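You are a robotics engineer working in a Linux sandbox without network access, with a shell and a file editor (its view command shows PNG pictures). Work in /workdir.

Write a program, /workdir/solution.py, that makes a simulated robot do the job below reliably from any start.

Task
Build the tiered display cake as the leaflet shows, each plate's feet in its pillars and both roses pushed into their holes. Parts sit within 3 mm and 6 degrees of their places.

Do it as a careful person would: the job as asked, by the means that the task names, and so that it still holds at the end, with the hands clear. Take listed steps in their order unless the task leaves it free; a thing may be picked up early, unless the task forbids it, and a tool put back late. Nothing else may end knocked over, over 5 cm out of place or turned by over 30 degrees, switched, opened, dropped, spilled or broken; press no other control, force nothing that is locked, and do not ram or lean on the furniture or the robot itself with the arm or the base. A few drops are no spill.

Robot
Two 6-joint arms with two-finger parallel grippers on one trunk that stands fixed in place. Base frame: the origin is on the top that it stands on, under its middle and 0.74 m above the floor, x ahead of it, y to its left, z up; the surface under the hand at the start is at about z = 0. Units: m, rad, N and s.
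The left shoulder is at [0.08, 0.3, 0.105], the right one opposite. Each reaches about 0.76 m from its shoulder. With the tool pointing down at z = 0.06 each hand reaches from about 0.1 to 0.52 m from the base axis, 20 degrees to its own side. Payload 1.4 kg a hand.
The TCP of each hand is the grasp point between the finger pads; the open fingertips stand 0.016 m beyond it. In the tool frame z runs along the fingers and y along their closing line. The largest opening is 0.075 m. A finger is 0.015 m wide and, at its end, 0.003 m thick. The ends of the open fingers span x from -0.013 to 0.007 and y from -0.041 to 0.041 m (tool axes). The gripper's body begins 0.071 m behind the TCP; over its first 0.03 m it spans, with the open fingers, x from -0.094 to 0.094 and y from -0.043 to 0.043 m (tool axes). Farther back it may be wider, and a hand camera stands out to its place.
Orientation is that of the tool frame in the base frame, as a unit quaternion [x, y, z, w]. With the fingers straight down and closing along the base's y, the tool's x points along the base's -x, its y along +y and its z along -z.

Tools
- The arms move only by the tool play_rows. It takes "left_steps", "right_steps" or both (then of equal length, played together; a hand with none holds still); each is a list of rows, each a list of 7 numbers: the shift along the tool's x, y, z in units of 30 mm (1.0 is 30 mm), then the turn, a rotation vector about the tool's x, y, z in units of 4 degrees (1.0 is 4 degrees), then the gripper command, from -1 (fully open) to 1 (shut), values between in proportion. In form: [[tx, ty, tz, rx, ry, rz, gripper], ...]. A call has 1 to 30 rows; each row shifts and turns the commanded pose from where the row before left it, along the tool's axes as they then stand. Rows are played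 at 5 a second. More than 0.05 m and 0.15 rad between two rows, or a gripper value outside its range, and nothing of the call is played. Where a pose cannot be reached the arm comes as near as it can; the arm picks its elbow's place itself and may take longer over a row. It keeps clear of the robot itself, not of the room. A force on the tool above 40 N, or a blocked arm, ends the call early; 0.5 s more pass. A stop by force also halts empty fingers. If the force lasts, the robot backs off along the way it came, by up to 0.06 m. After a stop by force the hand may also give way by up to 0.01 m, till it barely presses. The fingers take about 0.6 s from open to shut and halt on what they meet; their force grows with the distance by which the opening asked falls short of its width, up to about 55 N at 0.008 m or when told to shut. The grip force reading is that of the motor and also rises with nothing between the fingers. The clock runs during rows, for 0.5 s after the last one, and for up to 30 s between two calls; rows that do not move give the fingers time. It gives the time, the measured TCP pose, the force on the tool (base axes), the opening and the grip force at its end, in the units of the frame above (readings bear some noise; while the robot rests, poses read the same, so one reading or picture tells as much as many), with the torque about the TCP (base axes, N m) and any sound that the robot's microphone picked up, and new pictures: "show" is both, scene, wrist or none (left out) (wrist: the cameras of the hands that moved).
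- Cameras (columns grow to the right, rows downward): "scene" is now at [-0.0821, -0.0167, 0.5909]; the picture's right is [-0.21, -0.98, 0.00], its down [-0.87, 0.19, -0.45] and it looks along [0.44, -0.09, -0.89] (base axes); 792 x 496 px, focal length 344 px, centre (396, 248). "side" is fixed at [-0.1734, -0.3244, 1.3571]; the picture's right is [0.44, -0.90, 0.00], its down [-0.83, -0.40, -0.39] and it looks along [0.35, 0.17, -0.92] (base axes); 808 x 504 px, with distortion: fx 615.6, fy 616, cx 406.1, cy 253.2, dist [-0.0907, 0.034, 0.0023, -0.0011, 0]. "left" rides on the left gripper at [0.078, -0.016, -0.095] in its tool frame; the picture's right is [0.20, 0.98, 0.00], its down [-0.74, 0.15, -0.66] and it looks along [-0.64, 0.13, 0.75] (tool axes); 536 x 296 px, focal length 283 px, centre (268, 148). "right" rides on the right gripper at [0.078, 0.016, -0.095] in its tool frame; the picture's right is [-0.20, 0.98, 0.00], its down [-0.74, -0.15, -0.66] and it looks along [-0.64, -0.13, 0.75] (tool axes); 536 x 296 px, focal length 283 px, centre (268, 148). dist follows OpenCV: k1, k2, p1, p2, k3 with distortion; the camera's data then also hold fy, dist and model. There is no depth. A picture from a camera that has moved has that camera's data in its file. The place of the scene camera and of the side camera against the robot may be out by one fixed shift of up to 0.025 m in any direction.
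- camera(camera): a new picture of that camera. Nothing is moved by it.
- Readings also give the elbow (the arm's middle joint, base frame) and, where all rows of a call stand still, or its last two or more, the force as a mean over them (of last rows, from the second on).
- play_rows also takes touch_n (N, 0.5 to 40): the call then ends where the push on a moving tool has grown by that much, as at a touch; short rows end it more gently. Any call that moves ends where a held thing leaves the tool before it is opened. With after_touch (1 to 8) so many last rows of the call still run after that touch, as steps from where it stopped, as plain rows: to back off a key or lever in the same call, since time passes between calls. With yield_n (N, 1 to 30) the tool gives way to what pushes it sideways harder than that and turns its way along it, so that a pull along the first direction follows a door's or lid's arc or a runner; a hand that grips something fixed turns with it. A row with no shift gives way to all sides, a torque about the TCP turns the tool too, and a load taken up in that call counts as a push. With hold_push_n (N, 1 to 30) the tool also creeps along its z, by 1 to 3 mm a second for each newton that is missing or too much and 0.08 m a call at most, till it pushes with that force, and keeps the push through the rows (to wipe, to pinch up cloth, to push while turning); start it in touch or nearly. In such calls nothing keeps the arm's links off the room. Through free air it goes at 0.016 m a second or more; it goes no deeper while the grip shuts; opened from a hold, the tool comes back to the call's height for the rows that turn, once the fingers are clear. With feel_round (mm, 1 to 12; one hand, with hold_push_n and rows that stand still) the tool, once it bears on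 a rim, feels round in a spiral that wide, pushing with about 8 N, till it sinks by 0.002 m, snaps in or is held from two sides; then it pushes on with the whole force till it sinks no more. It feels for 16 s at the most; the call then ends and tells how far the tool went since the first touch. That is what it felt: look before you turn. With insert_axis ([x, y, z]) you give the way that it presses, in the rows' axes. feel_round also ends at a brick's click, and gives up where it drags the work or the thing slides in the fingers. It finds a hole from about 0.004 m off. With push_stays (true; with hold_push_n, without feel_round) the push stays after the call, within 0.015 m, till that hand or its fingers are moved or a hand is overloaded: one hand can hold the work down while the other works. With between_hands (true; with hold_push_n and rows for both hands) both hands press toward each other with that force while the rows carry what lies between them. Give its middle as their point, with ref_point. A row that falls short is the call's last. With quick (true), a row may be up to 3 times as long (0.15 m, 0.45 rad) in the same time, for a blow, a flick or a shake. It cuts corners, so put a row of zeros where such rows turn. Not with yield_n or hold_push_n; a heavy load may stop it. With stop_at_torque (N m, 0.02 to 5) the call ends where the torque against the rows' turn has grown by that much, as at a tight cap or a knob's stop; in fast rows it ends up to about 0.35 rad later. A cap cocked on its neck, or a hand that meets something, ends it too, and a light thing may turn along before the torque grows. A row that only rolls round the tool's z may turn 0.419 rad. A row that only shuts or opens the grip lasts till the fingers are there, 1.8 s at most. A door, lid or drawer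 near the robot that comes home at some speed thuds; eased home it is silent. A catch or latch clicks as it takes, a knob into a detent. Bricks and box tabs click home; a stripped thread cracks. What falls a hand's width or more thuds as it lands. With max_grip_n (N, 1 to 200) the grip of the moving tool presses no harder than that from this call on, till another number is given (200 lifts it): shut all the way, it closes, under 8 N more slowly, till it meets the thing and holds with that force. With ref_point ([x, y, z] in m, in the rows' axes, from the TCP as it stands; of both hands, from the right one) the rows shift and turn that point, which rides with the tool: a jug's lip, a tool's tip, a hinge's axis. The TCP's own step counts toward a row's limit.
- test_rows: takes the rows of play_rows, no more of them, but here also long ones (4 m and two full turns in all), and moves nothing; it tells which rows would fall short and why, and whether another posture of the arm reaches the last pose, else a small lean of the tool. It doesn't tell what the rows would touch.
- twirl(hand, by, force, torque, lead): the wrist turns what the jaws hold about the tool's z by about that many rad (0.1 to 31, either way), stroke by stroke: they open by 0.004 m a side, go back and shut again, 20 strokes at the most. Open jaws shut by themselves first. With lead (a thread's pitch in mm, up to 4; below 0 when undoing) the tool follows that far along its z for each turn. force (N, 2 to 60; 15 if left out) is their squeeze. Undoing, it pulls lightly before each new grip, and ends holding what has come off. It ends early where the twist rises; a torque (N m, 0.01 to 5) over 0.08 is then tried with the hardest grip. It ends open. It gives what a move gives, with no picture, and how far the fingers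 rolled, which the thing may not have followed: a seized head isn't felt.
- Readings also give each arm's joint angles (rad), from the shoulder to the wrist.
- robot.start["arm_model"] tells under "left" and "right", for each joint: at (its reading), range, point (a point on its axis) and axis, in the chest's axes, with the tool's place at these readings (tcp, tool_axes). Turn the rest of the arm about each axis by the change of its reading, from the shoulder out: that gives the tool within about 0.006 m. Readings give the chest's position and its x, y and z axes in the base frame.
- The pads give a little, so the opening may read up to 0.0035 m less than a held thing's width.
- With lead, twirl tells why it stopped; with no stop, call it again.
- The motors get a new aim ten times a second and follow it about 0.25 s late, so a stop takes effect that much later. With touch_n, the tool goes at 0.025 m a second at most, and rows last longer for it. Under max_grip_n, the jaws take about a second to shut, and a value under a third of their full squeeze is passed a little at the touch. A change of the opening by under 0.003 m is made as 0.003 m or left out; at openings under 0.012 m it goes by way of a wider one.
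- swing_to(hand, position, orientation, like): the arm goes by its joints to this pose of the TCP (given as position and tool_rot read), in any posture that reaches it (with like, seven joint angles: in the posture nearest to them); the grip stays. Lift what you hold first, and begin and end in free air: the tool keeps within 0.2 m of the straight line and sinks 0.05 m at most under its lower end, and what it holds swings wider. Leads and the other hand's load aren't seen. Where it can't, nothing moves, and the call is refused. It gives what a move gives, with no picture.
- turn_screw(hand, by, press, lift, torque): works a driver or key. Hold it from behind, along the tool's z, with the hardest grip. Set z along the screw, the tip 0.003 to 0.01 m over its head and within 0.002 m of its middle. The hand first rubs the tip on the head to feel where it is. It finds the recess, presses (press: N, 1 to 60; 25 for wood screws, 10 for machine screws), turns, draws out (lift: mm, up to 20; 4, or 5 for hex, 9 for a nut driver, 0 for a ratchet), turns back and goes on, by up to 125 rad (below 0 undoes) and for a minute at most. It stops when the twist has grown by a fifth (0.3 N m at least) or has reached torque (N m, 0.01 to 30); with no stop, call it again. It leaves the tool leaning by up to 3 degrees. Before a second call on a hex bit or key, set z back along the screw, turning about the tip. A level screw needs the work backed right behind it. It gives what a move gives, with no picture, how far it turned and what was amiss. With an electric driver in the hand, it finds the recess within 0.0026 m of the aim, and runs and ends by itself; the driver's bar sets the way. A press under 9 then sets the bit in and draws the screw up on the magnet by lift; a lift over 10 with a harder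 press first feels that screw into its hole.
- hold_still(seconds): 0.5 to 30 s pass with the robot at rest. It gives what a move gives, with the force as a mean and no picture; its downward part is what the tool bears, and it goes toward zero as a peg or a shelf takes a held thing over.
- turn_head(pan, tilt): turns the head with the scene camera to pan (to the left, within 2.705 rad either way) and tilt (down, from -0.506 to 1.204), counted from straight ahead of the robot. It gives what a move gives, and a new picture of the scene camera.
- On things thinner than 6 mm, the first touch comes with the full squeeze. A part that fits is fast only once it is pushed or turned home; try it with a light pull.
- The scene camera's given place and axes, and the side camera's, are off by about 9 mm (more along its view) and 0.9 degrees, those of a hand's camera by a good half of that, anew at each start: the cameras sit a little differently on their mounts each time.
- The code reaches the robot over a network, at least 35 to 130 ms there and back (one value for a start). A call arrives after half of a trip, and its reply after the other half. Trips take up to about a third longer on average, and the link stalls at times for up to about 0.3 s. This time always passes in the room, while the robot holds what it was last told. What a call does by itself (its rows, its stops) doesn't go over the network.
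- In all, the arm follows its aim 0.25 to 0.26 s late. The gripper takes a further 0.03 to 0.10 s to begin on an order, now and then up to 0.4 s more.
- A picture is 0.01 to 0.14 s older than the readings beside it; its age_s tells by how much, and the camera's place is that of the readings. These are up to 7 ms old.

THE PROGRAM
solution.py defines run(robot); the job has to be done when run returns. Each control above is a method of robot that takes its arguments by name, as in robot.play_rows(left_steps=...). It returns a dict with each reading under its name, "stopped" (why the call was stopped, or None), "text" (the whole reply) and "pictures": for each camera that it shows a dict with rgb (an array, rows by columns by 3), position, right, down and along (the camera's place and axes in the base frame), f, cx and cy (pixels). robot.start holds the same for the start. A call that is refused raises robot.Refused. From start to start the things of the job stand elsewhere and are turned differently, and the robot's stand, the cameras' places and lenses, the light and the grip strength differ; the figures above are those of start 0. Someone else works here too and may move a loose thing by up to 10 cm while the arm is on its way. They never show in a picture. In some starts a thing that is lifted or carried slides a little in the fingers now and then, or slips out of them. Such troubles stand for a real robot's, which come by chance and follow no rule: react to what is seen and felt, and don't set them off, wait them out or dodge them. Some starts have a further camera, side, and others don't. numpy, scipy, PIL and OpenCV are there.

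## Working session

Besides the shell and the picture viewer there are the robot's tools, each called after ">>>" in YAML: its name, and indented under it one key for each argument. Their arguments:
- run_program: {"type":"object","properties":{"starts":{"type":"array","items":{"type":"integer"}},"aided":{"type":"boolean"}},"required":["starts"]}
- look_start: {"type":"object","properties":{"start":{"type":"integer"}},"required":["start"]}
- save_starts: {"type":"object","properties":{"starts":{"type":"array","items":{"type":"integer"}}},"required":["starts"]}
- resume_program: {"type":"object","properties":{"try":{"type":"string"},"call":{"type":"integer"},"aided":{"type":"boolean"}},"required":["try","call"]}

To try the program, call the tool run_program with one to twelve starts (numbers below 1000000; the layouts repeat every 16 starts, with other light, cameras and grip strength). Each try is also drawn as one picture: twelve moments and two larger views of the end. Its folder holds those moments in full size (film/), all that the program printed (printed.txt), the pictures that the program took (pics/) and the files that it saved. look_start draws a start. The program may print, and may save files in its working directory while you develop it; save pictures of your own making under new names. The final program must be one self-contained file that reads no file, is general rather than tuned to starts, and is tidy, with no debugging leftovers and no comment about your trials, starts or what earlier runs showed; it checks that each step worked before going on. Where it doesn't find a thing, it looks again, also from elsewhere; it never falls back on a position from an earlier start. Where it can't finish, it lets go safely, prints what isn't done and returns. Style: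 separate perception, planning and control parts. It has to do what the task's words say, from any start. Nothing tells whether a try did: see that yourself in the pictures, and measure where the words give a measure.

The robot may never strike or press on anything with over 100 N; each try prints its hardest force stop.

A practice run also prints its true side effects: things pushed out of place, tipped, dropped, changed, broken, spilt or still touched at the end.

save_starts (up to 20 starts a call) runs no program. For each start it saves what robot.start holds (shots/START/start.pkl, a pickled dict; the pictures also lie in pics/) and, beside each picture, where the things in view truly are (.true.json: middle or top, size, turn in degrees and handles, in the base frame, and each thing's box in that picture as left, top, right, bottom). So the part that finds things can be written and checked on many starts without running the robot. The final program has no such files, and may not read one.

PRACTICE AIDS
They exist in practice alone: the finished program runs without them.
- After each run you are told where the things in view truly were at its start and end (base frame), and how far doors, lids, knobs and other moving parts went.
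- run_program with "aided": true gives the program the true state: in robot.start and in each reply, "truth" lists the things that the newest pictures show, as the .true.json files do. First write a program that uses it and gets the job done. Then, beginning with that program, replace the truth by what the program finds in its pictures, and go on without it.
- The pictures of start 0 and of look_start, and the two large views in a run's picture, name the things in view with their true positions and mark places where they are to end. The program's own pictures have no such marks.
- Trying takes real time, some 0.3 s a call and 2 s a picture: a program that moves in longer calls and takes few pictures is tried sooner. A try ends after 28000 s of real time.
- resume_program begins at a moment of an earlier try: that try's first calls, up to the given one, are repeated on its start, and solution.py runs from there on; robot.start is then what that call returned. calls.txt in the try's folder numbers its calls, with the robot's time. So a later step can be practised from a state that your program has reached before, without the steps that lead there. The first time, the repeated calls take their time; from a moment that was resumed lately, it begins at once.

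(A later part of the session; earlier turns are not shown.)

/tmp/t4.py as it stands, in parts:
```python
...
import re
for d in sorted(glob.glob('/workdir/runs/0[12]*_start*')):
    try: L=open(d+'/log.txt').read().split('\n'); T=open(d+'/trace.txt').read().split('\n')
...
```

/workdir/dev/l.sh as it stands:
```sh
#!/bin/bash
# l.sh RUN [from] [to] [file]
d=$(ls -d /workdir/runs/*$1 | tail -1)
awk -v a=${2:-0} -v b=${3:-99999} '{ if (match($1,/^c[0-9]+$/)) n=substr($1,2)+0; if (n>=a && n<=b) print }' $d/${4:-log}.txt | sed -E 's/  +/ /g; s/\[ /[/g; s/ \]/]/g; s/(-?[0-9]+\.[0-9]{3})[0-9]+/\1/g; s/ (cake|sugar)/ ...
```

>>> run_program:
  starts: [2,9,6,10,11,14,15]
  aided: true

```text
start 2: the program ran to its end; ended at 1957 s after 876 calls; force stops 0; side effects: none; picture: runs/030_start2/film.png
truly, at the start (base frame, m): middle cake tier middle [0.29, -0.4, 0.063], turned -90.0 degrees; top cake tier middle [0.455, -0.405, 0.06], turned -90.0 degrees; tall pillar middle [0.427, 0.274, 0.032], turned 166.0 degrees; short pillar middle [0.373, 0.348, 0.009], turned 136.0 degrees; tall pillar middle [0.205, 0.271, 0.032], turned -3.0 degrees; short pillar middle [0.216, 0.025, 0.009], turned 177.0 degrees; tall pillar middle [0.16, 0.255, 0.032], turned -165.0 degrees; short pillar middle [0.415, 0.007, 0.009], turned 106.0 degrees; tall pillar middle [0.134, 0.32, 0.032], turned 35.0 degrees; short pillar middle [0.162, 0.054, 0.009], turned -145.0 degrees; pink sugar rose middle [0.491, -0.228, 0.019], turned 61.0 degrees; red sugar rose middle [0.136, -0.089, 0.019], turned 153.0 degrees; bottom cake tier middle [0.31, -0.15, 0.032], turned -90.0 degrees; leaflet middle [0.604, 0.053, 0.133], turned -90.0 degrees
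truly, at the end (base frame, m): middle cake tier middle [0.311, -0.15, 0.135], turned 0.0 degrees; top cake tier middle [0.312, -0.149, 0.22], turned -90.0 degrees; tall pillar middle [0.347, -0.187, 0.083], turned 68.0 degrees; short pillar middle [0.29, -0.128, 0.176], turned -22.0 degrees; tall pillar middle [0.347, -0.113, 0.083], turned -3.0 degrees; short pillar middle [0.29, -0.172, 0.176], turned 150.0 degrees; tall pillar middle [0.274, -0.187, 0.083], turned -165.0 degrees; short pillar middle [0.334, -0.171, 0.176], turned -179.0 degrees; tall pillar middle [0.274, -0.113, 0.083], turned 131.0 degrees; short pillar middle [0.334, -0.127, 0.176], turned 64.0 degrees; pink sugar rose middle [0.31, -0.15, 0.07], turned -139.0 degrees; red sugar rose middle [0.312, -0.149, 0.25], turned 172.0 degrees; bottom cake tier middle [0.31, -0.15, 0.032], turned -90.0 degrees
pink rose: it is not where it was
tall pillar: the left arm's move ended early: out of reach
tall pillar: the left arm's move ended early: out of reach
tall pillar: the left arm's move ended early: out of reach
tall pillar: it is not where it was
tall pillar: the left arm's move ended early: out of reach
tall pillar: it does not go into its seat
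tall pillar: it does not go into its seat
middle tier: a straight move of the left arm leaves its reach

start 9: the program ran to its end; ended at 2885 s after 1351 calls; force stops 0; side effects: none; picture: runs/030_start9/film.png
truly, at the start (base frame, m): middle cake tier middle [0.29, -0.4, 0.063], turned -90.0 degrees; top cake tier middle [0.455, -0.405, 0.06], turned -90.0 degrees; tall pillar middle [0.175, 0.045, 0.032], turned 180.0 degrees; short pillar middle [0.146, 0.144, 0.009], turned -144.0 degrees; tall pillar middle [0.142, 0.318, 0.032], turned -71.0 degrees; short pillar middle [0.423, 0.197, 0.009], turned 47.0 degrees; tall pillar middle [0.13, 0.214, 0.032], turned -20.0 degrees; short pillar middle [0.415, 0.023, 0.009], turned -79.0 degrees; tall pillar middle [0.501, -0.098, 0.032], turned -47.0 degrees; short pillar middle [0.297, 0.312, 0.009], turned 115.0 degrees; pink sugar rose middle [0.41, 0.119, 0.019], turned -94.0 degrees; red sugar rose middle [0.518, -0.304, 0.019], turned 54.0 degrees; bottom cake tier middle [0.31, -0.15, 0.032], turned -90.0 degrees; leaflet middle [0.587, 0.151, 0.133], turned -96.0 degrees
truly, at the end (base frame, m): middle cake tier middle [0.31, -0.149, 0.135], turned -1.0 degrees; top cake tier middle [0.499, -0.451, 0.042], turned -97.0 degrees; tall pillar middle [0.347, -0.187, 0.083], turned 109.0 degrees; short pillar middle [0.332, -0.128, 0.176], turned 32.0 degrees; tall pillar middle [0.273, -0.187, 0.083], turned -47.0 degrees; short pillar middle [0.288, -0.127, 0.176], turned -11.0 degrees; tall pillar middle [0.274, -0.113, 0.083], turned 133.0 degrees; short pillar middle [0.331, -0.172, 0.176], turned -23.0 degrees; tall pillar middle [0.347, -0.113, 0.083], turned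 40.0 degrees; short pillar middle [0.287, -0.171, 0.176], turned 56.0 degrees; pink sugar rose middle [0.31, -0.15, 0.07], turned -74.0 degrees; red sugar rose middle [0.518, -0.304, 0.019], turned 54.0 degrees; bottom cake tier middle [0.31, -0.15, 0.032], turned -90.0 degrees; leaflet middle [0.587, 0.151, 0.133], turned -96.0 degrees
tall pillar: the right arm's move ended early: out of reach
tall pillar: the right arm's move ended early: out of reach
tall pillar: the right arm's move ended early: out of reach
tall pillar: the right arm's move ended early: out of reach
tall pillar: the right arm's move ended early: out of reach
tall pillar: the right arm's move ended early: out of reach
tall pillar: the right arm's move ended early: out of reach
tall pillar: it does not go into its seat
short pillar: it does not go into its seat
short pillar: it does not go into its seat
short pillar: it does not go into its seat
short pillar: it does not go into its seat
short pillar: it does not go into its seat
top tier: it does not go into its seat
top tier: it does not go into its seat
top tier: the middle tier is not seen where it was
top tier: it does not go into its seat
top tier: it does not go into its seat
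top tier: it does not go into its seat
top tier: the middle tier is not seen where it was
top tier: it does not go into its seat
top tier: it does not go into its seat
top tier: it does not go into its seat
top tier: it does not go into its seat
top tier: it does not go into its seat
Giving up: the top tier could not be put in place. Not in place: top tier, red rose.

start 6: the program ran to its end; ended at 1345 s after 621 calls; force stops 0; side effects: none; picture: runs/030_start6/film.png
truly, at the start (base frame, m): middle cake tier middle [0.29, -0.45, 0.063], turned -90.0 degrees; top cake tier middle [0.455, -0.455, 0.06], turned -90.0 degrees; tall pillar middle [0.134, 0.028, 0.032], turned 113.0 degrees; short pillar middle [0.333, 0.308, 0.009], turned -151.0 degrees; tall pillar middle [0.413, 0.137, 0.032], turned -141.0 degrees; short pillar middle [0.195, -0.033, 0.009], turned 25.0 degrees; tall pillar middle [0.296, 0.268, 0.011], turned 175.0 degrees; short pillar middle [0.197, 0.098, 0.009], turned 174.0 degrees; tall pillar middle [0.118, 0.205, 0.032], turned -74.0 degrees; short pillar middle [0.407, -0.017, 0.009], turned -52.0 degrees; pink sugar rose middle [0.202, 0.17, 0.019], turned -132.0 degrees; red sugar rose middle [0.397, 0.065, 0.019], turned -177.0 degrees; bottom cake tier middle [0.31, -0.2, 0.032], turned -90.0 degrees; leaflet middle [0.566, 0.125, 0.133], turned -94.0 degrees
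truly, at the end (base frame, m): middle cake tier middle [0.31, -0.199, 0.135], turned 0.0 degrees; top cake tier middle [0.31, -0.199, 0.22], turned -90.0 degrees; tall pillar middle [0.347, -0.163, 0.083], turned 133.0 degrees; short pillar middle [0.332, -0.176, 0.176], turned 5.0 degrees; tall pillar middle [0.273, -0.236, 0.083], turned -101.0 degrees; short pillar middle [0.288, -0.176, 0.176], turned -20.0 degrees; tall pillar middle [0.273, -0.163, 0.083], turned -25.0 degrees; short pillar middle [0.288, -0.22, 0.176], turned -10.0 degrees; tall pillar middle [0.347, -0.236, 0.083], turned -143.0 degrees; short pillar middle [0.332, -0.22, 0.176], turned -24.0 degrees; pink sugar rose middle [0.31, -0.2, 0.07], turned -143.0 degrees; red sugar rose middle [0.309, -0.199, 0.25], turned -117.0 degrees; bottom cake tier middle [0.31, -0.2, 0.032], turned -90.0 degrees; leaflet middle [0.566, 0.125, 0.133], turned -94.0 degrees
short pillar: it is no longer where it was

start 10: the program ran to its end; ended at 1278 s after 574 calls; force stops 0; side effects: none; picture: runs/030_start10/film.png
truly, at the start (base frame, m): middle cake tier middle [0.29, -0.3, 0.063], turned -90.0 degrees; top cake tier middle [0.455, -0.305, 0.06], turned -90.0 degrees; tall pillar middle [0.103, 0.061, 0.032], turned -42.0 degrees; short pillar middle [0.154, 0.433, 0.009], turned 15.0 degrees; tall pillar middle [0.408, 0.108, 0.011], turned -92.0 degrees; short pillar middle [0.203, 0.266, 0.009], turned 4.0 degrees; tall pillar middle [0.247, 0.08, 0.011], turned 126.0 degrees; short pillar middle [0.231, 0.144, 0.009], turned -39.0 degrees; tall pillar middle [0.398, 0.38, 0.032], turned -130.0 degrees; short pillar middle [0.316, 0.41, 0.009], turned -170.0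 degrees; pink sugar rose middle [0.42, 0.166, 0.019], turned 85.0 degrees; red sugar rose middle [0.175, 0.161, 0.019], turned 126.0 degrees; leaflet middle [0.561, 0.204, 0.133], turned -89.0 degrees; bottom cake tier middle [0.31, -0.05, 0.032], turned -90.0 degrees
truly, at the end (base frame, m): middle cake tier middle [0.31, -0.05, 0.135], turned -90.0 degrees; top cake tier middle [0.309, -0.049, 0.22], turned -90.0 degrees; tall pillar middle [0.347, -0.086, 0.083], turned -83.0 degrees; short pillar middle [0.332, -0.071, 0.176], turned -17.0 degrees; tall pillar middle [0.347, -0.013, 0.083], turned -168.0 degrees; short pillar middle [0.288, -0.071, 0.176], turned 20.0 degrees; tall pillar middle [0.273, -0.013, 0.083], turned -91.0 degrees; short pillar middle [0.288, -0.027, 0.176], turned -20.0 degrees; tall pillar middle [0.273, -0.086, 0.083], turned 120.0 degrees; short pillar middle [0.332, -0.028, 0.176], turned 13.0 degrees; pink sugar rose middle [0.31, -0.05, 0.07], turned 45.0 degrees; red sugar rose middle [0.308, -0.05, 0.25], turned 135.0 degrees; leaflet middle [0.561, 0.204, 0.133], turned -89.0 degrees; bottom cake tier middle [0.31, -0.05, 0.032], turned -90.0 degrees

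start 11: the program ran to its end; ended at 1426 s after 659 calls; force stops 0; side effects: none; picture: runs/030_start11/film.png
truly, at the start (base frame, m): middle cake tier middle [0.29, -0.3, 0.063], turned -90.0 degrees; top cake tier middle [0.455, -0.305, 0.06], turned -90.0 degrees; tall pillar middle [0.424, 0.193, 0.032], turned 142.0 degrees; short pillar middle [0.479, 0.415, 0.009], turned -136.0 degrees; tall pillar middle [0.396, 0.136, 0.032], turned 122.0 degrees; short pillar middle [0.164, 0.08, 0.009], turned -171.0 degrees; tall pillar middle [0.189, 0.405, 0.032], turned -1.0 degrees; short pillar middle [0.363, 0.448, 0.009], turned 176.0 degrees; tall pillar middle [0.234, 0.269, 0.032], turned 133.0 degrees; short pillar middle [0.39, 0.265, 0.009], turned 119.0 degrees; pink sugar rose middle [0.419, 0.328, 0.019], turned -34.0 degrees; red sugar rose middle [0.134, 0.002, 0.019], turned -139.0 degrees; leaflet middle [0.582, 0.143, 0.133], turned -82.0 degrees; bottom cake tier middle [0.31, -0.05, 0.032], turned -90.0 degrees
truly, at the end (base frame, m): middle cake tier middle [0.311, -0.051, 0.135], turned -90.0 degrees; top cake tier middle [0.313, -0.051, 0.22], turned -90.0 degrees; tall pillar middle [0.347, -0.013, 0.083], turned 92.0 degrees; short pillar middle [0.334, -0.029, 0.176], turned -10.0 degrees; tall pillar middle [0.274, -0.087, 0.083], turned 62.0 degrees; short pillar middle [0.29, -0.073, 0.176], turned 160.0 degrees; tall pillar middle [0.347, -0.087, 0.083], turned 167.0 degrees; short pillar middle [0.334, -0.073, 0.176], turned -19.0 degrees; tall pillar middle [0.274, -0.013, 0.083], turned -6.0 degrees; short pillar middle [0.29, -0.029, 0.176], turned 63.0 degrees; red sugar rose middle [0.313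, -0.052, 0.25], turned -120.0 degrees; bottom cake tier middle [0.31, -0.05, 0.032], turned -90.0 degrees; leaflet middle [0.582, 0.143, 0.133], turned -82.0 degrees
tall pillar: it is not where it was

start 14: the program ran to its end; ended at 1587 s after 731 calls; force stops 0; side effects: none; picture: runs/030_start14/film.png
truly, at the start (base frame, m): middle cake tier middle [0.29, -0.45, 0.063], turned -90.0 degrees; top cake tier middle [0.455, -0.455, 0.06], turned -90.0 degrees; tall pillar middle [0.406, 0.132, 0.032], turned 111.0 degrees; short pillar middle [0.392, 0.0, 0.009], turned 6.0 degrees; tall pillar middle [0.358, 0.305, 0.032], turned -71.0 degrees; short pillar middle [0.214, 0.304, 0.009], turned -42.0 degrees; tall pillar middle [0.422, 0.212, 0.032], turned 127.0 degrees; short pillar middle [0.084, -0.061, 0.009], turned -113.0 degrees; tall pillar middle [0.44, 0.05, 0.032], turned -46.0 degrees; short pillar middle [0.486, -0.156, 0.009], turned -104.0 degrees; pink sugar rose middle [0.197, 0.212, 0.019], turned -26.0 degrees; red sugar rose middle [0.482, -0.23, 0.019], turned 84.0 degrees; bottom cake tier middle [0.31, -0.2, 0.032], turned -90.0 degrees; leaflet middle [0.581, 0.108, 0.133], turned -86.0 degrees
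truly, at the end (base frame, m): middle cake tier middle [0.31, -0.201, 0.135], turned -89.0 degrees; top cake tier middle [0.311, -0.2, 0.22], turned -89.0 degrees; tall pillar middle [0.273, -0.237, 0.083], turned 121.0 degrees; short pillar middle [0.289, -0.223, 0.176], turned 49.0 degrees; tall pillar middle [0.347, -0.237, 0.083], turned -172.0 degrees; short pillar middle [0.332, -0.179, 0.176], turned -110.0 degrees; tall pillar middle [0.273, -0.164, 0.083], turned 35.0 degrees; short pillar middle [0.333, -0.223, 0.176], turned -100.0 degrees; tall pillar middle [0.347, -0.163, 0.083], turned 24.0 degrees; short pillar middle [0.288, -0.179, 0.176], turned -149.0 degrees; pink sugar rose middle [0.31, -0.201, 0.07], turned 32.0 degrees; red sugar rose middle [0.311, -0.201, 0.25], turned 75.0 degrees; bottom cake tier middle [0.31, -0.2, 0.032], turned -90.0 degrees
middle tier: a straight move of the left arm leaves its reach

start 15: the program ran to its end; ended at 1941 s after 882 calls; force stops 0; side effects: none; picture: runs/030_start15/film.png
truly, at the start (base frame, m): middle cake tier middle [0.29, -0.4, 0.063], turned -90.0 degrees; top cake tier middle [0.455, -0.405, 0.06], turned -90.0 degrees; tall pillar middle [0.205, 0.119, 0.011], turned 102.0 degrees; short pillar middle [0.38, 0.308, 0.009], turned -92.0 degrees; tall pillar middle [0.414, 0.123, 0.011], turned -85.0 degrees; short pillar middle [0.116, 0.059, 0.009], turned -57.0 degrees; tall pillar middle [0.424, 0.101, 0.032], turned 42.0 degrees; short pillar middle [0.391, 0.041, 0.009], turned 108.0 degrees; tall pillar middle [0.123, 0.142, 0.032], turned -78.0 degrees; short pillar middle [0.383, 0.2, 0.009], turned -46.0 degrees; pink sugar rose middle [0.416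, 0.187, 0.013], turned 114.0 degrees; red sugar rose middle [0.41, 0.262, 0.019], turned -169.0 degrees; bottom cake tier middle [0.31, -0.15, 0.032], turned -90.0 degrees; leaflet middle [0.577, 0.167, 0.133], turned -83.0 degrees
truly, at the end (base frame, m): middle cake tier middle [0.311, -0.149, 0.135], turned 0.0 degrees; top cake tier middle [0.312, -0.149, 0.22], turned -90.0 degrees; tall pillar middle [0.347, -0.113, 0.083], turned -118.0 degrees; short pillar middle [0.289, -0.127, 0.176], turned -53.0 degrees; tall pillar middle [0.273, -0.113, 0.083], turned 82.0 degrees; short pillar middle [0.333, -0.127, 0.176], turned 64.0 degrees; tall pillar middle [0.273, -0.186, 0.083], turned 52.0 degrees; short pillar middle [0.333, -0.171, 0.176], turned 1.0 degrees; tall pillar middle [0.347, -0.186, 0.083], turned -59.0 degrees; short pillar middle [0.289, -0.171, 0.176], turned -129.0 degrees; pink sugar rose middle [0.31, -0.15, 0.07], turned -144.0 degrees; red sugar rose middle [0.312, -0.149, 0.25], turned -41.0 degrees; bottom cake tier middle [0.31, -0.15, 0.032], turned -90.0 degrees; leaflet middle [0.577, 0.167, 0.133], turned -83.0 degrees
middle tier: a straight move of the left arm leaves its reach
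short pillar: it is no longer where it was
short pillar: it does not go into its seat
red rose: the left hand did not get hold of it
```

```bash
cd /workdir; W=175 dev/l.sh 030_start9 | grep -E "calibrated|overview" ; W=175 dev/l.sh 030_start9 | grep -E " cal " | awk '{print $3,$4,$5,$6}' | tr '\n' ';'; echo; W=175 dev/l.sh 030_start9 | grep -B9 "does not go" | grep -v pressed | head -60
```

```text
c3 overview < [.331 -.148 .041] tilt .7 az 178 s .85> [< [.592 .153 .132] tilt 30.0 az -6 s .86> < [.331 .136 .011] tilt .0 az -41 s .66>] 
c64 calibrated [< [.309 -.149 .032] tilt .0 az 0 s .85> < [.288 -.398 .062] tilt .0 az 0 s .65> < [.453 -.404 .059] tilt .0 az 0 s .74>] 
c66 overview < [.330 -.148 .042] tilt .5 az -175 s .84> [< [.567 .153 .135] tilt 30.0 az -5 s .89> < [.308 .135 .011] tilt .0 az -38 s .70>] 
left .48 .843 [.156];left .88 .802 [.189];left .951 .912 [.173];left .973 .922 [.349];left .975 .88 [.418];left .881 .818 [.456];left .982 .892 [.452];left .881 .833 [.481];left .895 .81 [.471];left .962 .902 [.517];right .806 .905 [.499];right .982 .923 [.492];right .977 .927 [.489];right .933 .807 [.493];right .962 .93 [.494];right .929 .881 [.486];right .941 .906 [.49];right .98 .89 [.484];right .966 .9 [.477];right .944 .887 [.488];right .754 .771 [.481];right .841 .806 [.498];right .891 .907 [.533];right .753 .714 [.53];right .741 .661 [.531];right .86 .82 [.529];
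c497 held <tall pillar [.270 -.114 .119] tilt 1.2 az 21 s .54> [-2.074 -.853 1.774 .013 1.320 -.010] TRUE tall pillar [.271, -.115, .119] tilt 1 yaw -60.0 [.49 .65] #127 #128
c508 anchor .721 [.491 .385 -.025 -.003 -.011 -.040] 
c508 anchor .763 [.938 -.077 -.293 -.042 -.051 -.053] 
c508 held <tall pillar [.272 -.112 .098] tilt .5 az 74 s .56> [-.196 .14 -.519 -.469 .061 -.007] TRUE tall pillar [.273, -.113, .098] tilt 1 yaw -61.0 [.55 .56] #129 #130
c508 aimed [.88 -.251 1.177 .501 -.139 .] 
c509 lowered .012 [-5.436 -2.345 -12.103 -2.494 1.051 .847] 
c512 SETBACK it does not go into its seat 
--
c700 aimed [.940 .406 -.403 -.248 -2.619 .] 
c706 anchor .681 [-1.194 1.509 .255 -.232 -.096 .024] 
c706 anchor .724 [-.636 1.427 -.825 -.196 .093 .050] 
c706 held <short pillar [.331 -.127 .192] tilt .3 az 14 s .65> [-.002 -.133 .169 .041 .478 -.002] TRUE short pillar [.331, -.126, .193] tilt 2 yaw 50.0 [.78 .6] #167 #168
c706 aimed [.240 -.523 -.290 .064 -.253 .] 
c707 lowered .012 [-6.459 4.190 -12.150 -2.042 1.871 1.327] 
c710 SETBACK it does not go into its seat 
--
c724 held <short pillar [.329 -.127 .212] tilt 2.8 az 107 s .60> [-1.771 -.550 .449 -2.765 -.686 -.013] TRUE short pillar [.33, -.126, .212] tilt 1 yaw 45.0 [.52 .64 .78] #170
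c732 anchor .67 [-.393 .976 -.020 -.187 -.085 -.093] 
c732 anchor .763 [.146 .876 -.671 .067 .230 -.051] 
c732 held <short pillar [.331 -.128 .191] tilt 1.3 az 44 s .59> [-.637 -.583 -.348 -.980 1.021 .013] TRUE short pillar [.332, -.128, .191] tilt 1 yaw 45.0 [.7 .56] #173 #174
c732 aimed [.949 .761 1.232 .869 -.913 -.] 
c733 lowered .012 [-5.876 4.534 -11.839 -2.234 1.994 1.142] 
c736 SETBACK it does not go into its seat 
--
c844 held <short pillar [.331 -.172 .210] tilt .9 az -55 s .60> [.379 -.649 .055 .678 .389 -.002] TRUE short pillar [.332, -.173, .211] tilt 1 yaw 164.0 [.56 .65] #200 #201
c853 anchor .726 [-.392 .464 -.277 -.214 -.013 .277] 
c853 anchor .805 [.471 .378 -.129 .046 -.076 -.] 
c853 held <short pillar [.331 -.171 .192] tilt .2 az -26 s .60> [-.278 .039 .179 .372 .021 .001] TRUE short pillar [.331, -.171, .193] tilt 1 yaw 164.0 [.68 .54] #202 #203
c853 aimed [.773 -.219 -.102 -.109 -.221 .] 
c854 lowered .012 [-4.159 2.119 -12.139 -2.164 1.666 .880] 
c857 SETBACK it does not go into its seat 
--
c869 held <short pillar [.331 -.171 .21] tilt 1.0 az 91 s .58> [-.298 -.23 -.337 -1.182 -.226 -.002] TRUE short pillar [.332, -.171, .21] tilt 1 yaw 164.0 [.57 .6] #205 #206
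c877 anchor .736 [.168 .340 -.337 -.448 .072 .079] 
c877 anchor .797 [.815 .093 -.279 .095 -.033 -.] 
c877 held <short pillar [.331 -.171 .193] tilt .9 az -126 s .60> [-.257 .417 .582 .715 -.367 .002] TRUE short pillar [.332, -.172, .193] tilt 1 yaw 164.0 [.71 .52] #207 #208
c877 aimed [.004 -.367 -.569 -.731 .522 .] 
c878 lowered .012 [-4.204 2.8 -12.119 -2.302 1.602 .976] 
c881 SETBACK it does not go into its seat 
--
c903 aimed [-1.480 .565 .504 .230 .585 -.] 
c908 anchor .771 [.541 .453 -.043 -.303 .014 .088] 
c908 anchor .786 [.612 .334 -.026 .050 -.065 -.] 
c908 held <short pillar [.331 -.171 .191] tilt .5 az 107 s .60> [.196 -.454 .313 -.394 -.197 .001] TRUE short pillar [.332, -.172, .192] tilt 0 yaw 163.0 [.65 .56] #214 #215
c908 aimed [-.071 .442 .741 .505 .152 -.] 
c909 lowered .012 [-2.735 3.201 -11.846 -2.546 1.507 .960] 
c912 SETBACK it does not go into its seat 
--
c1055 anchor .669 [1.020 1.708 .027 -.143 .051 .] 
c1055 held < [.311 -.150 .256] tilt 2.7 az 36 s .64> [.528 -1.314 1.316 -1.599 2.395 .012] TRUE top tier [.311, -.15, .256] tilt 3 yaw -90.0 [.7 .58] #242 #243
c1066 anchor .655 [-.260 1.099 -.594 -.087 .048 .] 
c1066 held < [.308 -.148 .231] tilt .3 az 167 s .58> [-.271 .400 .008 -.195 -.325 -.593] TRUE top tier [.309, -.149, .231] tilt 0 yaw -90.0 [.58] #244
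c1066 aimed [.888 -.826 -.738 .066 .285 .594] 
c1067 lowered .007 [-6.121 5.612 -8.796 -.133 3.174 1.027] 
c1070 SETBACK it does not go into its seat 
--
c1082 anchor .542 [-.119 1.024 -.500 -.238 .145 .010] 
c1082 held < [.310 -.150 .254] tilt .4 az -22 s .56> [-.018 -.349 .674 .100 .060 .751] TRUE top tier [.31, -.15, .254] tilt 1 yaw -90.0 [.67 .47] #246 #247
c1090 anchor .418 [.008 .957 -.467 -.237 .140 .013] 
c1090 held < [.31 -.149 .230] tilt .2 az -20 s .51> [-.537 .454 -.591 .184 -.065 -.746] TRUE top tier [.31, -.149, .23] tilt 0 yaw -90.0 [.51] #248
```

```bash
cd /workdir && W=175 dev/l.sh 030_start9 498 510 trace;  W=175 dev/l.sh 030_start9 725 734 trace; W=175 dev/l.sh 030_start9 1056 1068 trace
```

```text
c498 right glide [279.1 -120.8 137.8] lead [-3. 6.1 6.4 -1. -1.6 .5] q [32. -10. 112. 58. 23. -48.] [2.6 -.5 -1. .2 -2.4 1.5] F [1. .3 .1] w .019
c499 right settle [274.9 -116.3 138.9] lead [-4. 6.8 6.2 -.9 -1.6 .9] q [34. -11. 113. 57. 23. -48.] [2.8 -.5 -1. .3 -2.2 1.2] F [1.3 -.6 .8] w .019
c500 right glide [277.1 -119.8 132.8] lead [-1.7 4.8 6. -1.1 -1.1 .3] q [33. -11. 114. 56. 23. -47.] [2.1 -. -1.4 .7 -2.1 1.3] F [.7 -.7 .9] w .019
c501 right settle [274.4 -118.5 133.3] lead [-2.4 7.6 6.9 -1. -1.2 .9] q [33. -11. 114. 56. 23. -48.] [2.6 .2 -1.8 .8 -2.1 1.1] F [-.9 -.6 -.6] w .019
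c502 right settle [274.6 -115.9 134.5] lead [-2.4 8.6 5.5 -.9 -1.2 .9] q [34. -11. 114. 56. 23. -47.] [2.7 .3 -1.5 .3 -2. 1.2] F [.1 . -.5] w .019
c503 right settle [274.6 -114.9 133.8] lead [-3.4 7.2 3.6 -1.2 -1. 1.] q [34. -11. 114. 56. 23. -48.] [2.7 .3 -1.2 .4 -2.1 1.1] F [.7 .1 .] w .019
c504 right settle [273.2 -116.1 131.] lead [-2.9 6.7 5.3 -1.3 -1.1 .7] q [34. -11. 114. 56. 23. -48.] [2.7 .2 -1.5 .6 -2.3 1.3] F [.9 .5 .6] w .019
c505 right settle [273.5 -116. 131.5] lead [-2.4 7.2 7.6 -.9 -1.3 .7] q [34. -11. 114. 56. 22. -48.] [2.6 -. -1.7 .7 -2.1 1.3] F [.1 -.8 -.7] w .019
c506 right settle [273.2 -115.3 132.] lead [-1.9 6.9 7.8 -.8 -1.4 .9] q [34. -11. 114. 56. 23. -48.] [2.4 -. -1.8 .7 -1.9 1.] F [-1.5 -.3 -.6] w .019
c509 right glide [279.3 -113.8 128.3] lead [-2.1 -.4 -5.9 -3.3 -.3 .2] q [32. -12. 117. 52. 25. -47.] [2.1 1. -.2 .6 -3.4 .6] F [.1 .4 5.] w .019
c510 right press [278. -116.4 128.6] lead [-4.2 -1.5 1.3 -3.3 -.2 .2] q [32. -11. 116. 54. 24. -48.] [2.1 .5 -1.4 2.3 -3.4 .9] F [-1. .1 -.6] w .018
c725 right glide [335.5 -143.3 220.3] lead [-4.4 7.7 9.6 -1. -1.7 1.] q [20. -12. 100. 57. 26. -29.] [2.7 -.5 -1.6 .7 -2.3 .5] F [1. . 1.] w .015
c726 right settle [327.1 -135.6 224.] lead [-3.8 9.5 9.7 -1.3 -1.7 1.3] q [22. -13. 100. 56. 26. -29.] [3.2 . -2.2 .9 -2.7 .4] F [1.7 .2 .9] w .015
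c727 right settle [328.5 -135.2 223.6] lead [-3. 9.3 9. -1.8 -1.6 1.1] q [22. -13. 100. 56. 26. -29.] [3.3 .4 -2.6 1.2 -3.1 .4] F [-1.5 -.7 -1.2] w .015
c728 right glide [332.4 -142.5 214.8] lead [-2.7 7.3 8.3 -1.2 -1.7 .6] q [20. -13. 102. 55. 26. -29.] [2.7 -.4 -1.5 .4 -2.7 .7] F [. 1. .4] w .015
c729 right settle [330. -137.3 217.1] lead [-3.6 10.5 11.6 -1.2 -2. 1.1] q [21. -13. 102. 55. 26. -29.] [3.4 -.1 -2.3 .8 -2.9 .8] F [.3 -.4 .] w .015
c730 right settle [328.4 -134.5 217.2] lead [-3.8 10. 9.6 -1.6 -1.2 1.1] q [22. -13. 102. 55. 26. -29.] [3.4 .5 -2.7 1.5 -2.9 .8] F [2.9 -.1 3.2] w .015
c733 right glide [334.4 -139. 213.1] lead [-5.6 3.8 -6.7 -3.3 1.6 .1] q [20. -16. 107. 48. 28. -29.] [2.8 1.3 -1.1 2.3 -3.6 .5] F [-.9 .7 5.2] w .015
c734 right press [336.1 -139. 213.5] lead [-11.3 .1 -5.8 -4.4 2.3 -.1] q [20. -14. 105. 51. 28. -29.] [3. .8 -1.5 4.2 -4.5 .6] F [-1.3 -.7 1.] w .015
c1056 right glide [343.1 -196.5 220.1] lead [-2.9 9.4 12.7 -1.7 -1.9 .6] q [-9. -35. 163. -40. 43. 90.] [2.6 -2.8 -1.9 3.9 -2. -2.] F [-.5 1.6 .2] w .003
c1057 right settle [338.8 -191. 219.7] lead [-3.3 11.1 15.6 -1.9 -2. 1.] q [-8. -36. 163. -38. 43. 90.] [3. -3. -2.8 5.1 -2. -2.4] F [-2.8 -1.1 -2.1] w .003
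c1058 right settle [339.6 -189.7 219.1] lead [-2.9 11.2 14.5 -1.8 -1.9 .8] q [-8. -35. 163. -37. 44. 90.] [3.2 -2.9 -2.6 4.9 -2.4 -2.2] F [-.3 -.1 -1.5] w .003
c1059 right glide [344.6 -196.3 213.5] lead [-3.7 7.6 15.1 -1.8 -2.1 .2] q [-9. -33. 164. -43. 43. 90.] [2.2 -4.1 -2.1 5.3 -2. -2.2] F [.2 .7 -1.2] w .003
c1060 right settle [337.3 -191.3 214.8] lead [-4.1 10.4 16.8 -2.2 -2.3 1.2] q [-8. -36. 164. -39. 43. 90.] [2.7 -3.5 -3. 5.7 -1.5 -2.6] F [.5 -.2 -1.5] w .003
c1061 right settle [340.1 -189.6 214.1] lead [-4.2 10.6 16.1 -2.2 -2.3 .9] q [-8. -34. 164. -40. 44. 90.] [2.9 -3.7 -2.7 5.6 -1.9 -2.6] F [-1.2 -.6 -.4] w .003
c1062 right settle [338.9 -188.5 214.3] lead [-3.7 9.2 14.4 -2. -2.3 .6] q [-7. -35. 164. -38. 43. 90.] [2.7 -3.4 -2.2 4.7 -2.1 -2.3] F [.2 .5 -.3] w .003
c1063 right settle [340.3 -189.1 215.4] lead [-3.8 8.6 12.7 -1.9 -1.7 .8] q [-7. -35. 164. -40. 43. 90.] [2.3 -3.2 -2.3 5.2 -1.5 -2.3] F [-.9 -.5 .2] w .003
c1064 right settle [339.3 -188.3 212.4] lead [-3.8 8.2 14.2 -1.9 -1.9 .8] q [-7. -34. 164. -39. 43. 90.] [2.2 -3.4 -2.4 5.2 -1.4 -2.3] F [-.2 .2 -.4] w .003
c1065 right settle [338.8 -188.9 214.4] lead [-3.5 8.3 15.8 -2. -2.4 .8] q [-7. -35. 164. -39. 43. 90.] [2.2 -3.2 -2.6 4.8 -1.3 -2.3] F [.3 .6 -.9] w .003
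c1067 right glide [346.2 -195. 211.3] lead [-5.1 8. 2.5 -1.8 .6 .6] q [-9. -29. 165. -50. 44. 91.] [2. -4.2 -1.2 7.5 -1.3 -2.7] F [2.6 -.3 1.] w .003
c1068 right press [344.9 -195. 209.7] lead [-4.9 8.1 6.6 -2.4 -.4 .7] q [-9. -31. 165. -45. 44. 90.] [2. -4.3 -1.9 7.8 -1.2 -3.3] F [.2 -.2 .4] w .003
```

```bash
cd /workdir && grep -n "swing_to" runs/030_start9/calls.txt | cut -c1-250; W=215 dev/l.sh 030_start9 0 500 | grep -E "pick |!!|checkpoint"; W=215 dev/l.sh 030_start2 250 450 | grep -E "pick |!!|checkpoint|SETB"; python3 /tmp/t4.py | grep 030_
```

```text
1:1 0.9 s swing_to
2:2 1.7 s swing_to
245:245 602.3 s swing_to
356:356 832.3 s swing_to
376:376 869.5 s swing_to
394:394 921.3 s swing_to
415:415 967.7 s swing_to
459:459 1070.8 s swing_to
c95 checkpoint 0 pink rose 
c99 pick right 2.23 .049 [.033 .501 -.864] [-.5 . -.866 .006 -. .019] 
c138 checkpoint 1 tall pillar 
c142 pick right .138 .038 [-.459 .214 -.861] [-.5 . -.866 .022 . .046] 
c180 checkpoint 2 tall pillar 
c188 pick right .132 .038 [.495 .035 -.868] [-.5 -. -.866 .022 . .046] 
c219 checkpoint 3 tall pillar 
c225 pick right .245 .038 [-.307 .387 -.869] [-.5 -. -.866 .022 -. .046] 
c244 !! play_rows None [right hand out of reach, approached as far as the arm can: row 1 (row 1: the arm would meet the robot's body; short by .004 m and .017 rad)] 
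c252 pick left 10 .033 [-.213 -.469 -.856] [.5 . -.866 -.022 . .046] 
c339 checkpoint 4 tall pillar 
c344 pick right .238 .038 [-.136 .616 -.775] [-.642 -. -.766 .028 -. .041] 
c355 !! play_rows None [right hand out of reach, approached as far as the arm can: row 3 (row 3: the arm would meet the robot's body; short by .006 m and .0 rad)] 
c362 pick right .196 .038 [-.285 .405 -.868] [-.5 -. -.866 .022 . .046] 
c375 !! play_rows None [right hand out of reach, approached as far as the arm can: row 1 (row 1: the arm would meet the robot's body; short by .006 m and .017 rad)] 
c384 pick right .172 .038 [-.311 .397 -.863] [-.5 -. -.866 .022 . .046] 
c393 !! play_rows None [right hand out of reach, approached as far as the arm can: row 3 (row 3: the arm would meet the robot's body; short by .004 m and .0 rad)] 
c403 pick right .163 .038 [-.306 .387 -.869] [-.5 -. -.866 .022 -. .046] 
c414 !! play_rows None [right hand out of reach, approached as far as the arm can: row 1 (row 1: the arm would meet the robot's body; short by .003 m and .0 rad)] 
c424 pick right .168 .038 [-.314 .374 -.872] [-.5 -. -.866 .022 . .046] 
c432 !! play_rows None [right hand out of reach, approached as far as the arm can: row 1 (row 1: the arm would meet the robot's body; short by .003 m and .0 rad)] 
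c442 pick right .147 .038 [-.272 .408 -.870] [-.5 . -.866 .022 . .046] 
c459 !! play_rows None [right hand out of reach, approached as far as the arm can: row 3 (row 3: the arm would meet the robot's body; short by .004 m and .0 rad)] 
c467 pick right .145 .038 [-.288 .403 -.868] [-.5 . -.866 .022 . .046] 
c267 checkpoint 4 tall pillar 
c275 pick left 4.56 .033 [-.131 -.762 -.633] [.766 -. -.642 -.019 . .021] 
c288 !! play_rows None [left hand out of reach, approached as far as the arm can: row 1 (row 1: the arm would meet the robot's body; short by .007 m and .0 rad)] 
c289 SETBACK the left arm's move ended early: out of reach 
c297 pick left 4.96 .033 [-.126 -.759 -.638] [.766 -. -.642 -.019 . .021] 
c306 !! play_rows None [left hand out of reach, approached as far as the arm can: row 1 (row 1: the arm would meet the robot's body; short by .004 m and .017 rad)] 
c307 SETBACK the left arm's move ended early: out of reach 
c313 pick left 5.8 .033 [-.181 -.753 -.631] [.766 . -.642 -.019 . .021] 
c319 !! play_rows None [left hand out of reach, approached as far as the arm can: row 2 (row 2: the arm would meet the robot's body; short by .007 m and .0 rad)] 
c320 SETBACK the left arm's move ended early: out of reach 
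c324 SETBACK it is not where it was 
c347 pick left 4.76 .033 [-.121 -.766 -.630] [.766 -. -.642 -.019 . .021] 
c354 !! play_rows None [left hand out of reach, approached as far as the arm can: row 3 (row 3: the arm would meet the robot's body; short by .004 m and .0 rad)] 
c355 SETBACK the left arm's move ended early: out of reach 
c361 pick left 13.3 .033 [-.248 -.741 -.622] [.766 . -.642 -.019 . .021] 
c394 SETBACK it does not go into its seat 
c421 SETBACK it does not go into its seat 
c438 pick left .108 .038 [-.174 -.126 -.976] [-.984 . -.173 .044 -. .014] 
```

```bash
cd /workdir && sed -i 's#runs/0\[12\]\*_start#runs/03*_start#' /tmp/t4.py; python3 /tmp/t4.py;  W=175 dev/l.sh 030_start9 345 357 trace; W=175 dev/l.sh 030_start9 430 436 trace; W=175 dev/l.sh 030_start9 456 464 trace; sed -n '430,436p' runs/030_start9/calls.txt; grep -n "swing_to" runs/030_start2/calls.txt
```

```text
s/030_start2 288 left the robot's body [ 62.  18. 133.  78. -15. -12.] [(8, '4.22-1.1'), (9, '5.7-0.1'), (36, '4.11-0.1'), (45, '5.23-1.0')] feet 8 pole 258
s/030_start2 306 left the robot's body [ 62.  18. 132.  79. -15. -12.] [(9, '4.22-1.1'), (9, '5.7-0.1'), (39, '4.11-0.1'), (45, '5.23-1.0')] feet 11 pole 258
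s/030_start2 319 left the robot's body [ 59.  18. 133.  78. -14. -12.] [(7, '4.22-1.1'), (7, '5.7-0.1'), (36, '4.11-0.1'), (45, '5.23-1.0')] feet 11 pole 258
s/030_start2 354 left the robot's body [ 63.  18. 132.  79. -14. -12.] [(8, '5.7-0.1'), (9, '4.22-1.1'), (39, '4.11-0.1'), (45, '5.23-1.0')] feet 7 pole 258
s/030_start9 244 right the robot's body [ 78.  46.  55.  58.  22. -45.] [] feet 8 pole 67
s/030_start9 355 right the robot's body [ 79.  31.  82.  30.  15. -19.] [] feet 5 pole 71
s/030_start9 375 right the robot's body [ 78.  45.  55.  58.  21. -42.] [] feet 9 pole 68
s/030_start9 393 right the robot's body [ 78.  45.  55.  58.  23. -45.] [] feet 6 pole 68
s/030_start9 414 right the robot's body [ 78.  47.  53.  60.  23. -46.] [] feet 6 pole 66
s/030_start9 432 right the robot's body [ 78.  48.  51.  61.  23. -48.] [] feet 8 pole 66
s/030_start9 459 right the robot's body [ 78.  45.  57.  57.  21. -42.] [] feet 8 pole 67
c345 right open [118.8 112. 106.9] lead [-.2 3.5 5. 1. -.2 .3] q [74. 14. 97. 38. 18. 9.] [.1 -.1 -.7 -.1 .1 -.2] F [-.3 -.7 -.7] w .038
c346 right travel [136.6 197.9 100.3] lead [-.7 4.4 5.9 1. -.3 .4] q [78. 28. 81. 35. 15. -19.] [.2 .1 -1. -. . -.2] F [-.4 -.1 .7] w .038
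c347 right settle [136. 198.6 99.6] lead [-1.6 3.9 6. 1. -.4 .5] q [78. 28. 80. 35. 15. -19.] [.3 -.1 -.8 -. -. -.3] F [-.3 -2.6 .] w .038
c348 right settle [134.9 199.8 99.5] lead [-1. 3.7 9.1 1.4 -.3 .3] q [78. 28. 80. 35. 15. -19.] [.2 -.6 -.6 -.3 .1 -.1] F [-.2 .8 .6] w .038
c350 right glide [134.9 209.5 83.4] lead [-1.3 2.3 3.7 .8 -.1 -.1] q [78. 31. 81. 32. 15. -19.] [.2 -.4 .1 -.6 -.1 .3] F [2.2 6.3 1.7] w .038
c351 right settle [134.4 207.8 79.6] lead [-.8 2.6 9.8 1.5 -.3 -.2] q [78. 31. 82. 31. 15. -19.] [.2 -1. -. -.5 -.3 .3] F [2.6 5. 1.1] w .038
c352 right settle [134.4 207.1 79.3] lead [-.3 3.4 13.4 1.7 -.5 -.2] q [78. 31. 82. 31. 15. -19.] [.2 -1.2 -.5 -.2 -.4 .3] F [-.2 .6 -.2] w .038
c353 right settle [136.2 208.6 81.7] lead [-1.4 3.5 13.4 1.8 -.3 .3] q [78. 30. 82. 31. 15. -18.] [.2 -1.1 -.5 -.2 .1 .] F [. -.1 -1.] w .038
c354 right settle [135.4 208.5 82.] lead [-2.2 2.4 12.7 1.5 . .5] q [78. 30. 82. 31. 15. -19.] [.2 -1. -.6 .3 .5 -.1] F [-.7 1.7 .3] w .038
c356 right glide [132. 210.8 72.4] lead [-1.8 3.4 11.8 1.6 . .3] q [79. 31. 82. 30. 15. -19.] [.2 -.9 -.6 -.1 .3 .1] F [-.1 .7 -1.7] w .038
c357 right glide [132.6 199.2 106.2] lead [2.9 1.9 12.1 1.6 -.5 .1] q [78. 28. 80. 36. 15. -19.] [-.3 -1. -.5 -.1 .2 -.4] F [-1.1 .1 -1.] w .038
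c430 right glide [134. 213.1 63.6] lead [-3.2 5.2 5.7 1.4 -.2 -.1] q [78. 47. 53. 61. 23. -49.] [.5 -.4 -.2 -1. -.1 .6] F [1.4 1.8 .2] w .038
c431 right settle [134.5 214.9 68.5] lead [-3.7 4.5 3.1 1.1 -.1 -.3] q [78. 48. 51. 62. 23. -49.] [.5 -.4 .3 -1.3 -.1 .8] F [-.7 -1.8 -.6] w .038
c433 right settle [133.6 215.3 68.4] lead [-3.3 3.7 4.8 1.3 -.1 .1] q [78. 48. 51. 61. 23. -48.] [.4 -.7 .5 -1.2 . .4] F [.1 1.2 .5] w .038
c434 right glide [138.6 206.5 103.9] lead [-.2 1.3 6.5 1.3 -.2 .2] q [77. 47. 43. 70. 23. -49.] [. -1.1 .7 -.8 .2 -.1] F [1.6 7.2 2.2] w .038
c436 right travel [278.6 -389.4 275.1] lead [2. -.8 -.8 -.1 -.9 -.] q [-25. -30. 99. 66. 5. -6.] [-.2 -.5 1. -1.3 .4 .1] F [1.1 .8 1.2] w .038
c456 right settle [136.1 209.6 85.] lead [.2 4.5 8.2 1.7 -. .2] q [78. 45. 53. 61. 21. -42.] [-. -.5 -.6 -.6 .4 -.1] F [-2.2 -6.7 -2.] w .038
c457 right settle [136.3 209.8 85.2] lead [.2 3.4 7.2 1.4 . .1] q [78. 45. 53. 61. 21. -42.] [-.1 -.5 -.5 -.4 .4 -.1] F [.8 1.2 -.1] w .038
c458 right settle [136.3 209.8 85.2] lead [.5 3.4 6.6 1.3 . .1] q [78. 45. 53. 61. 21. -42.] [-.1 -.4 -.5 -.4 .3 -.] F [.9 .6 1.4] w .038
c460 right glide [136.4 212.1 67.5] lead [.5 3.3 5.9 1.2 .1 .] q [78. 45. 57. 57. 21. -42.] [-.1 -.4 -.4 -.4 .3 .] F [-.4 -2.3 -.7] w .038
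c461 right glide [139.4 203.4 103.4] lead [1. 2.5 11.7 1.7 -.2 .2] q [78. 44. 50. 64. 21. -43.] [-.1 -.8 -1. .2 .3 -.2] F [.3 -.3 -.9] w .038
c462 right travel [172. 173.2 144.3] lead [-1. .3 9.6 1.2 -.5 .2] q [84. 35. 57. 73. -5. -94.] [.2 -1. -.3 . -.3 -.1] F [.7 2.1 .5] w .038
c463 right open [171.9 171.9 144.5] lead [-1. 1.5 9.3 1.4 -.5 .3] q [84. 35. 57. 74. -5. -94.] [.2 -.9 -.2 -.3 -.3 -.2] F [.8 -.5 -1.4] w .074
430 1008.5 s play_rows
431 1009.5 s play_rows
432 1010.3 s play_rows
433 1012.5 s play_rows
434 1020.2 s play_rows
435 1021.5 s play_rows
436 1025.7 s play_rows
1:1 0.9 s swing_to
2:2 1.7 s swing_to
```

```bash
cd /workdir && W=175 dev/l.sh 030_start9 464 497 trace | grep right; W=175 dev/l.sh 030_start9 464 497;  W=175 dev/l.sh 030_start2 286 392 trace | grep "left travel" | cut -c1-140 | awk 'NR%3==0'
```

```text
c466 right travel [88.1 163.9 139.] lead [1.6 2.6 9.3 1.4 . -.4] q [77. 18. 89. 43. 11. 79.] [-.2 -.6 -.6 -.2 .2 .3] F [.5 1.6 -.5] w .074
c468 right open [88.1 163.9 139.1] lead [1.6 2.6 9.2 1.4 . -.4] q [77. 18. 89. 43. 11. 79.] [-.2 -.6 -.5 -.3 .2 .3] F [-.2 .6 -.4] w .038
c469 right travel [142.4 205.7 105.] lead [-1. 1.3 3.9 .9 -.1 .2] q [77. 45. 47. 67. 22. -45.] [.1 -.8 .7 -.8 .2 -.] F [-.8 -3.8 .] w .038
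c470 right settle [141.9 203.9 100.6] lead [-2.1 2.4 9.7 1.8 -.1 .5] q [77. 45. 49. 66. 22. -44.] [.2 -1.4 .6 -1. .4 -.2] F [.3 1.7 .5] w .038
c471 right settle [140.7 203.7 102.6] lead [-2.1 2.7 12. 1.8 . .4] q [77. 45. 49. 66. 22. -45.] [.1 -1.1 -.4 -.2 .5 -.1] F [. 1.1 -.1] w .038
c472 right settle [139.9 204.3 106.5] lead [-.1 2.4 6.4 1.3 .1 -.] q [77. 45. 48. 66. 22. -45.] [-. -.7 . -.6 .3 .1] F [-2.6 -8.8 -3.4] w .038
c473 right settle [139.9 204.1 104.7] lead [1.3 2.8 5.6 1. -.3 -.1] q [77. 44. 49. 66. 22. -44.] [-.1 -.2 -.7 -.2 -.1 .] F [.2 2.1 1.3] w .038
c475 right glide [139.8 209.9 86.4] lead [-2.7 3.3 2.9 .7 -.1 .1] q [78. 45. 52. 62. 21. -44.] [.4 -. -.4 -.4 -.1 .3] F [-.7 -3.6 -.4] w .038
c476 right settle [136.7 210.7 84.1] lead [-2.1 2.3 2.3 .5 -. .] q [78. 45. 52. 61. 21. -44.] [.3 . -.5 -.1 -. .3] F [-.4 -1.5 -.3] w .038
c477 right settle [135.4 210. 83.] lead [.1 1.8 4.6 1.1 -. -.2] q [78. 46. 51. 63. 22. -44.] [-. -.9 .8 -1. .1 .3] F [1.3 4. .9] w .038
c478 right settle [137. 209.9 81.2] lead [1.1 1.9 8.3 1.5 -.3 -.2] q [78. 46. 52. 62. 21. -44.] [-.1 -1.3 .7 -1. -. .2] F [.2 .2 -.8] w .038
c479 right settle [137.1 209.7 81.6] lead [.4 2.2 9.6 1.7 -.1 .] q [78. 45. 52. 61. 21. -44.] [-.1 -1.2 .4 -.8 .3 -.] F [2. 9.6 2.1] w .038
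c480 right settle [137.3 209.3 81.6] lead [.4 2.4 11.3 1.9 -.1 .1] q [78. 45. 52. 62. 21. -44.] [-.1 -1.4 .2 -.7 .4 -.1] F [.7 1.2 -.1] w .038
c481 right settle [137.3 209. 81.9] lead [.5 2.9 12. 2. -.1 .1] q [78. 45. 52. 62. 21. -44.] [-.1 -1.4 .1 -.7 .4 -.1] F [.3 .3 -.9] w .038
c482 right glide [136.4 213.8 66.9] lead [-3.3 3.5 4.1 1. .1 -.] q [78. 45. 56. 57. 22. -44.] [.4 -.5 .2 -.9 .1 .5] F [.1 .8 .1] w .038
c483 right settle [136.3 213.7 66.5] lead [-5.3 3.5 3.3 .6 -. .2] q [78. 45. 56. 57. 21. -44.] [.6 . -.7 -.1 -.1 .5] F [.9 1.1 .1] w .038
c484 right settle [136.3 213.7 66.5] lead [-7. 3.7 1.3 .2 -.1 .4] q [78. 45. 56. 57. 21. -44.] [.9 .5 -1.1 .3 -.3 .5] F [-.3 -.1 .2] w .038
c485 right settle [136.3 213.7 66.5] lead [-8.3 3.9 -.3 -.1 -.2 .5] q [78. 45. 56. 57. 21. -44.] [1.1 .9 -1.5 .5 -.4 .5] F [.5 2.2 1.1] w .038
c486 right settle [136.3 213.7 66.5] lead [-9.5 4. -1.7 -.4 -.3 .6] q [78. 45. 56. 57. 21. -44.] [1.3 1.2 -1.8 .8 -.5 .5] F [.5 .3 1.3] w .038
c487 right settle [136.3 213.7 66.5] lead [-10.5 4.1 -2.9 -.6 -.3 .7] q [78. 45. 56. 57. 21. -44.] [1.4 1.4 -2. 1. -.7 .5] F [.6 .4 1.] w .038
c488 right settle [136.3 213.7 66.5] lead [-11.4 4.2 -4. -.8 -.4 .8] q [78. 45. 56. 57. 21. -44.] [1.5 1.7 -2.2 1.2 -.8 .5] F [1.4 1.5 .2] w .038
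c489 right grip [135.6 214.7 66.6] lead [-10.7 3.2 -4.1 -.9 -.3 .7] q [78. 46. 56. 57. 21. -44.] [1.4 1.4 -1.7 .9 -.7 .5] F [-.1 1.8 1.8] w .019
c490 right glide [141.9 202.4 99.4] lead [-6.6 3.9 2. -.4 -.2 .9] q [77. 44. 50. 65. 22. -44.] [.9 1.8 -3.7 2.3 -.3 -.1] F [1.3 5.8 1.8] w .019
c491 right travel [279.4 -120.7 149.3] lead [-4.5 5.6 6.9 -.9 -1.4 .4] q [31. -10. 109. 61. 26. -50.] [2.6 -.8 -1. .3 -2.2 1.7] F [1. .6 .5] w .019
c492 right settle [272.4 -118.7 152.7] lead [-4.5 7.2 8. -1.5 -1.2 .5] q [33. -11. 109. 61. 24. -48.] [3.2 .1 -2. 1.1 -2.7 2.] F [.4 -.9 -1.] w .019
c493 right settle [271.9 -117. 152.5] lead [-3. 7.8 6.1 -1.3 -.9 .8] q [34. -10. 109. 62. 23. -48.] [2.8 .6 -2. .9 -2.2 1.4] F [-.3 -.1 -.6] w .019
c464 stock [<short pillar [.149 .145 .01] tilt 90.9 az 126 s .80> <tall pillar [.132 .216 .030] tilt 1.1 az 155 s .70>] #123
c467 located <tall pillar [.132 .216 .030] tilt 1.1 az 155 s .70> <tall pillar [.132 .215 .032] tilt .3 az 156 s .67> TRUE tall pillar [.13, .214, .032] tilt 0 yaw -20.0 #124 
c467 pick right .145 .038 [-.288 .403 -.868] [-.5 . -.866 .022 . .046] 
c474 hover <tall pillar [.132 .216 .031] tilt .4 az 169 s .67> .693 TRUE tall pillar [.13, .214, .032] tilt 0 yaw -20.0 #126
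c488 closing [-1.898 .262 -2.262 -.436 -.116 .213] 
c489 gripped .019 
c490 onward right 0 False [.039 .504 -.862] [.272 -.116 .117] 
c497 anchor .912 [.668 -.036 -.526 .069 -.027 .] 
c497 anchor .731 [.473 .459 .001 .031 -.044 .137] 
c497 held <tall pillar [.270 -.114 .119] tilt 1.2 az 21 s .54> [-2.074 -.853 1.774 .013 1.320 -.010] TRUE tall pillar [.271, -.115, .119] tilt 1 yaw -60.0 [.49 .65] #127 #128
c301 left travel [148.4 356.1 63.9] lead [-6.3 . 1.2 -1.1 1.5 -.6] q [62. 17. 127. 82. -15. -11.] [.8 .8 -. .9 1.5 .4] F [.3 -2. .9] w .032
c315 left travel [150.4 356.1 60.9] lead [-7.3 .1 3.2 -2.3 2.3 -.8] q [59. 17. 127. 81. -14. -11.] [.8 1.8 -.5 1.9 1.7 .5] F [.2 -.3 .2] w .
c327 left travel [397. 364.4 186.6] lead [1. 1.8 -6.6 -2. 1.6 -.3] q [23. -12. 111. 53. -11. -102.] [1. 2.1 -.8 1.1 -1.7 .6] F [1.4 .9 .9] w
c338 left travel [277.9 382.5 277.5] lead [2.7 7.7 -3.2 -1.3 1.8 -.2] q [22. -33. 102. 63. -3. 4.] [3. 2.6 -1.5 1.2 -2.7 1.9] F [. . .7] w .
c350 left travel [146. 357.8 62.8] lead [-4.5 -1.7 2.2 -2.7 2.4 -.4] q [63. 16. 128. 81. -15. -11.] [.2 2.2 -.4 1.6 1.1 -.2] F [.3 1. .9] w 
c363 left travel [155.3 360. 57.8] lead [-9.8 -2.7 3.5 -2.3 3.3 -.9] q [56. 20. 124. 82. -14. -8.] [.5 1.6 .3 1.9 2.1 -.1] F [.1 -.8 .8] w .
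```

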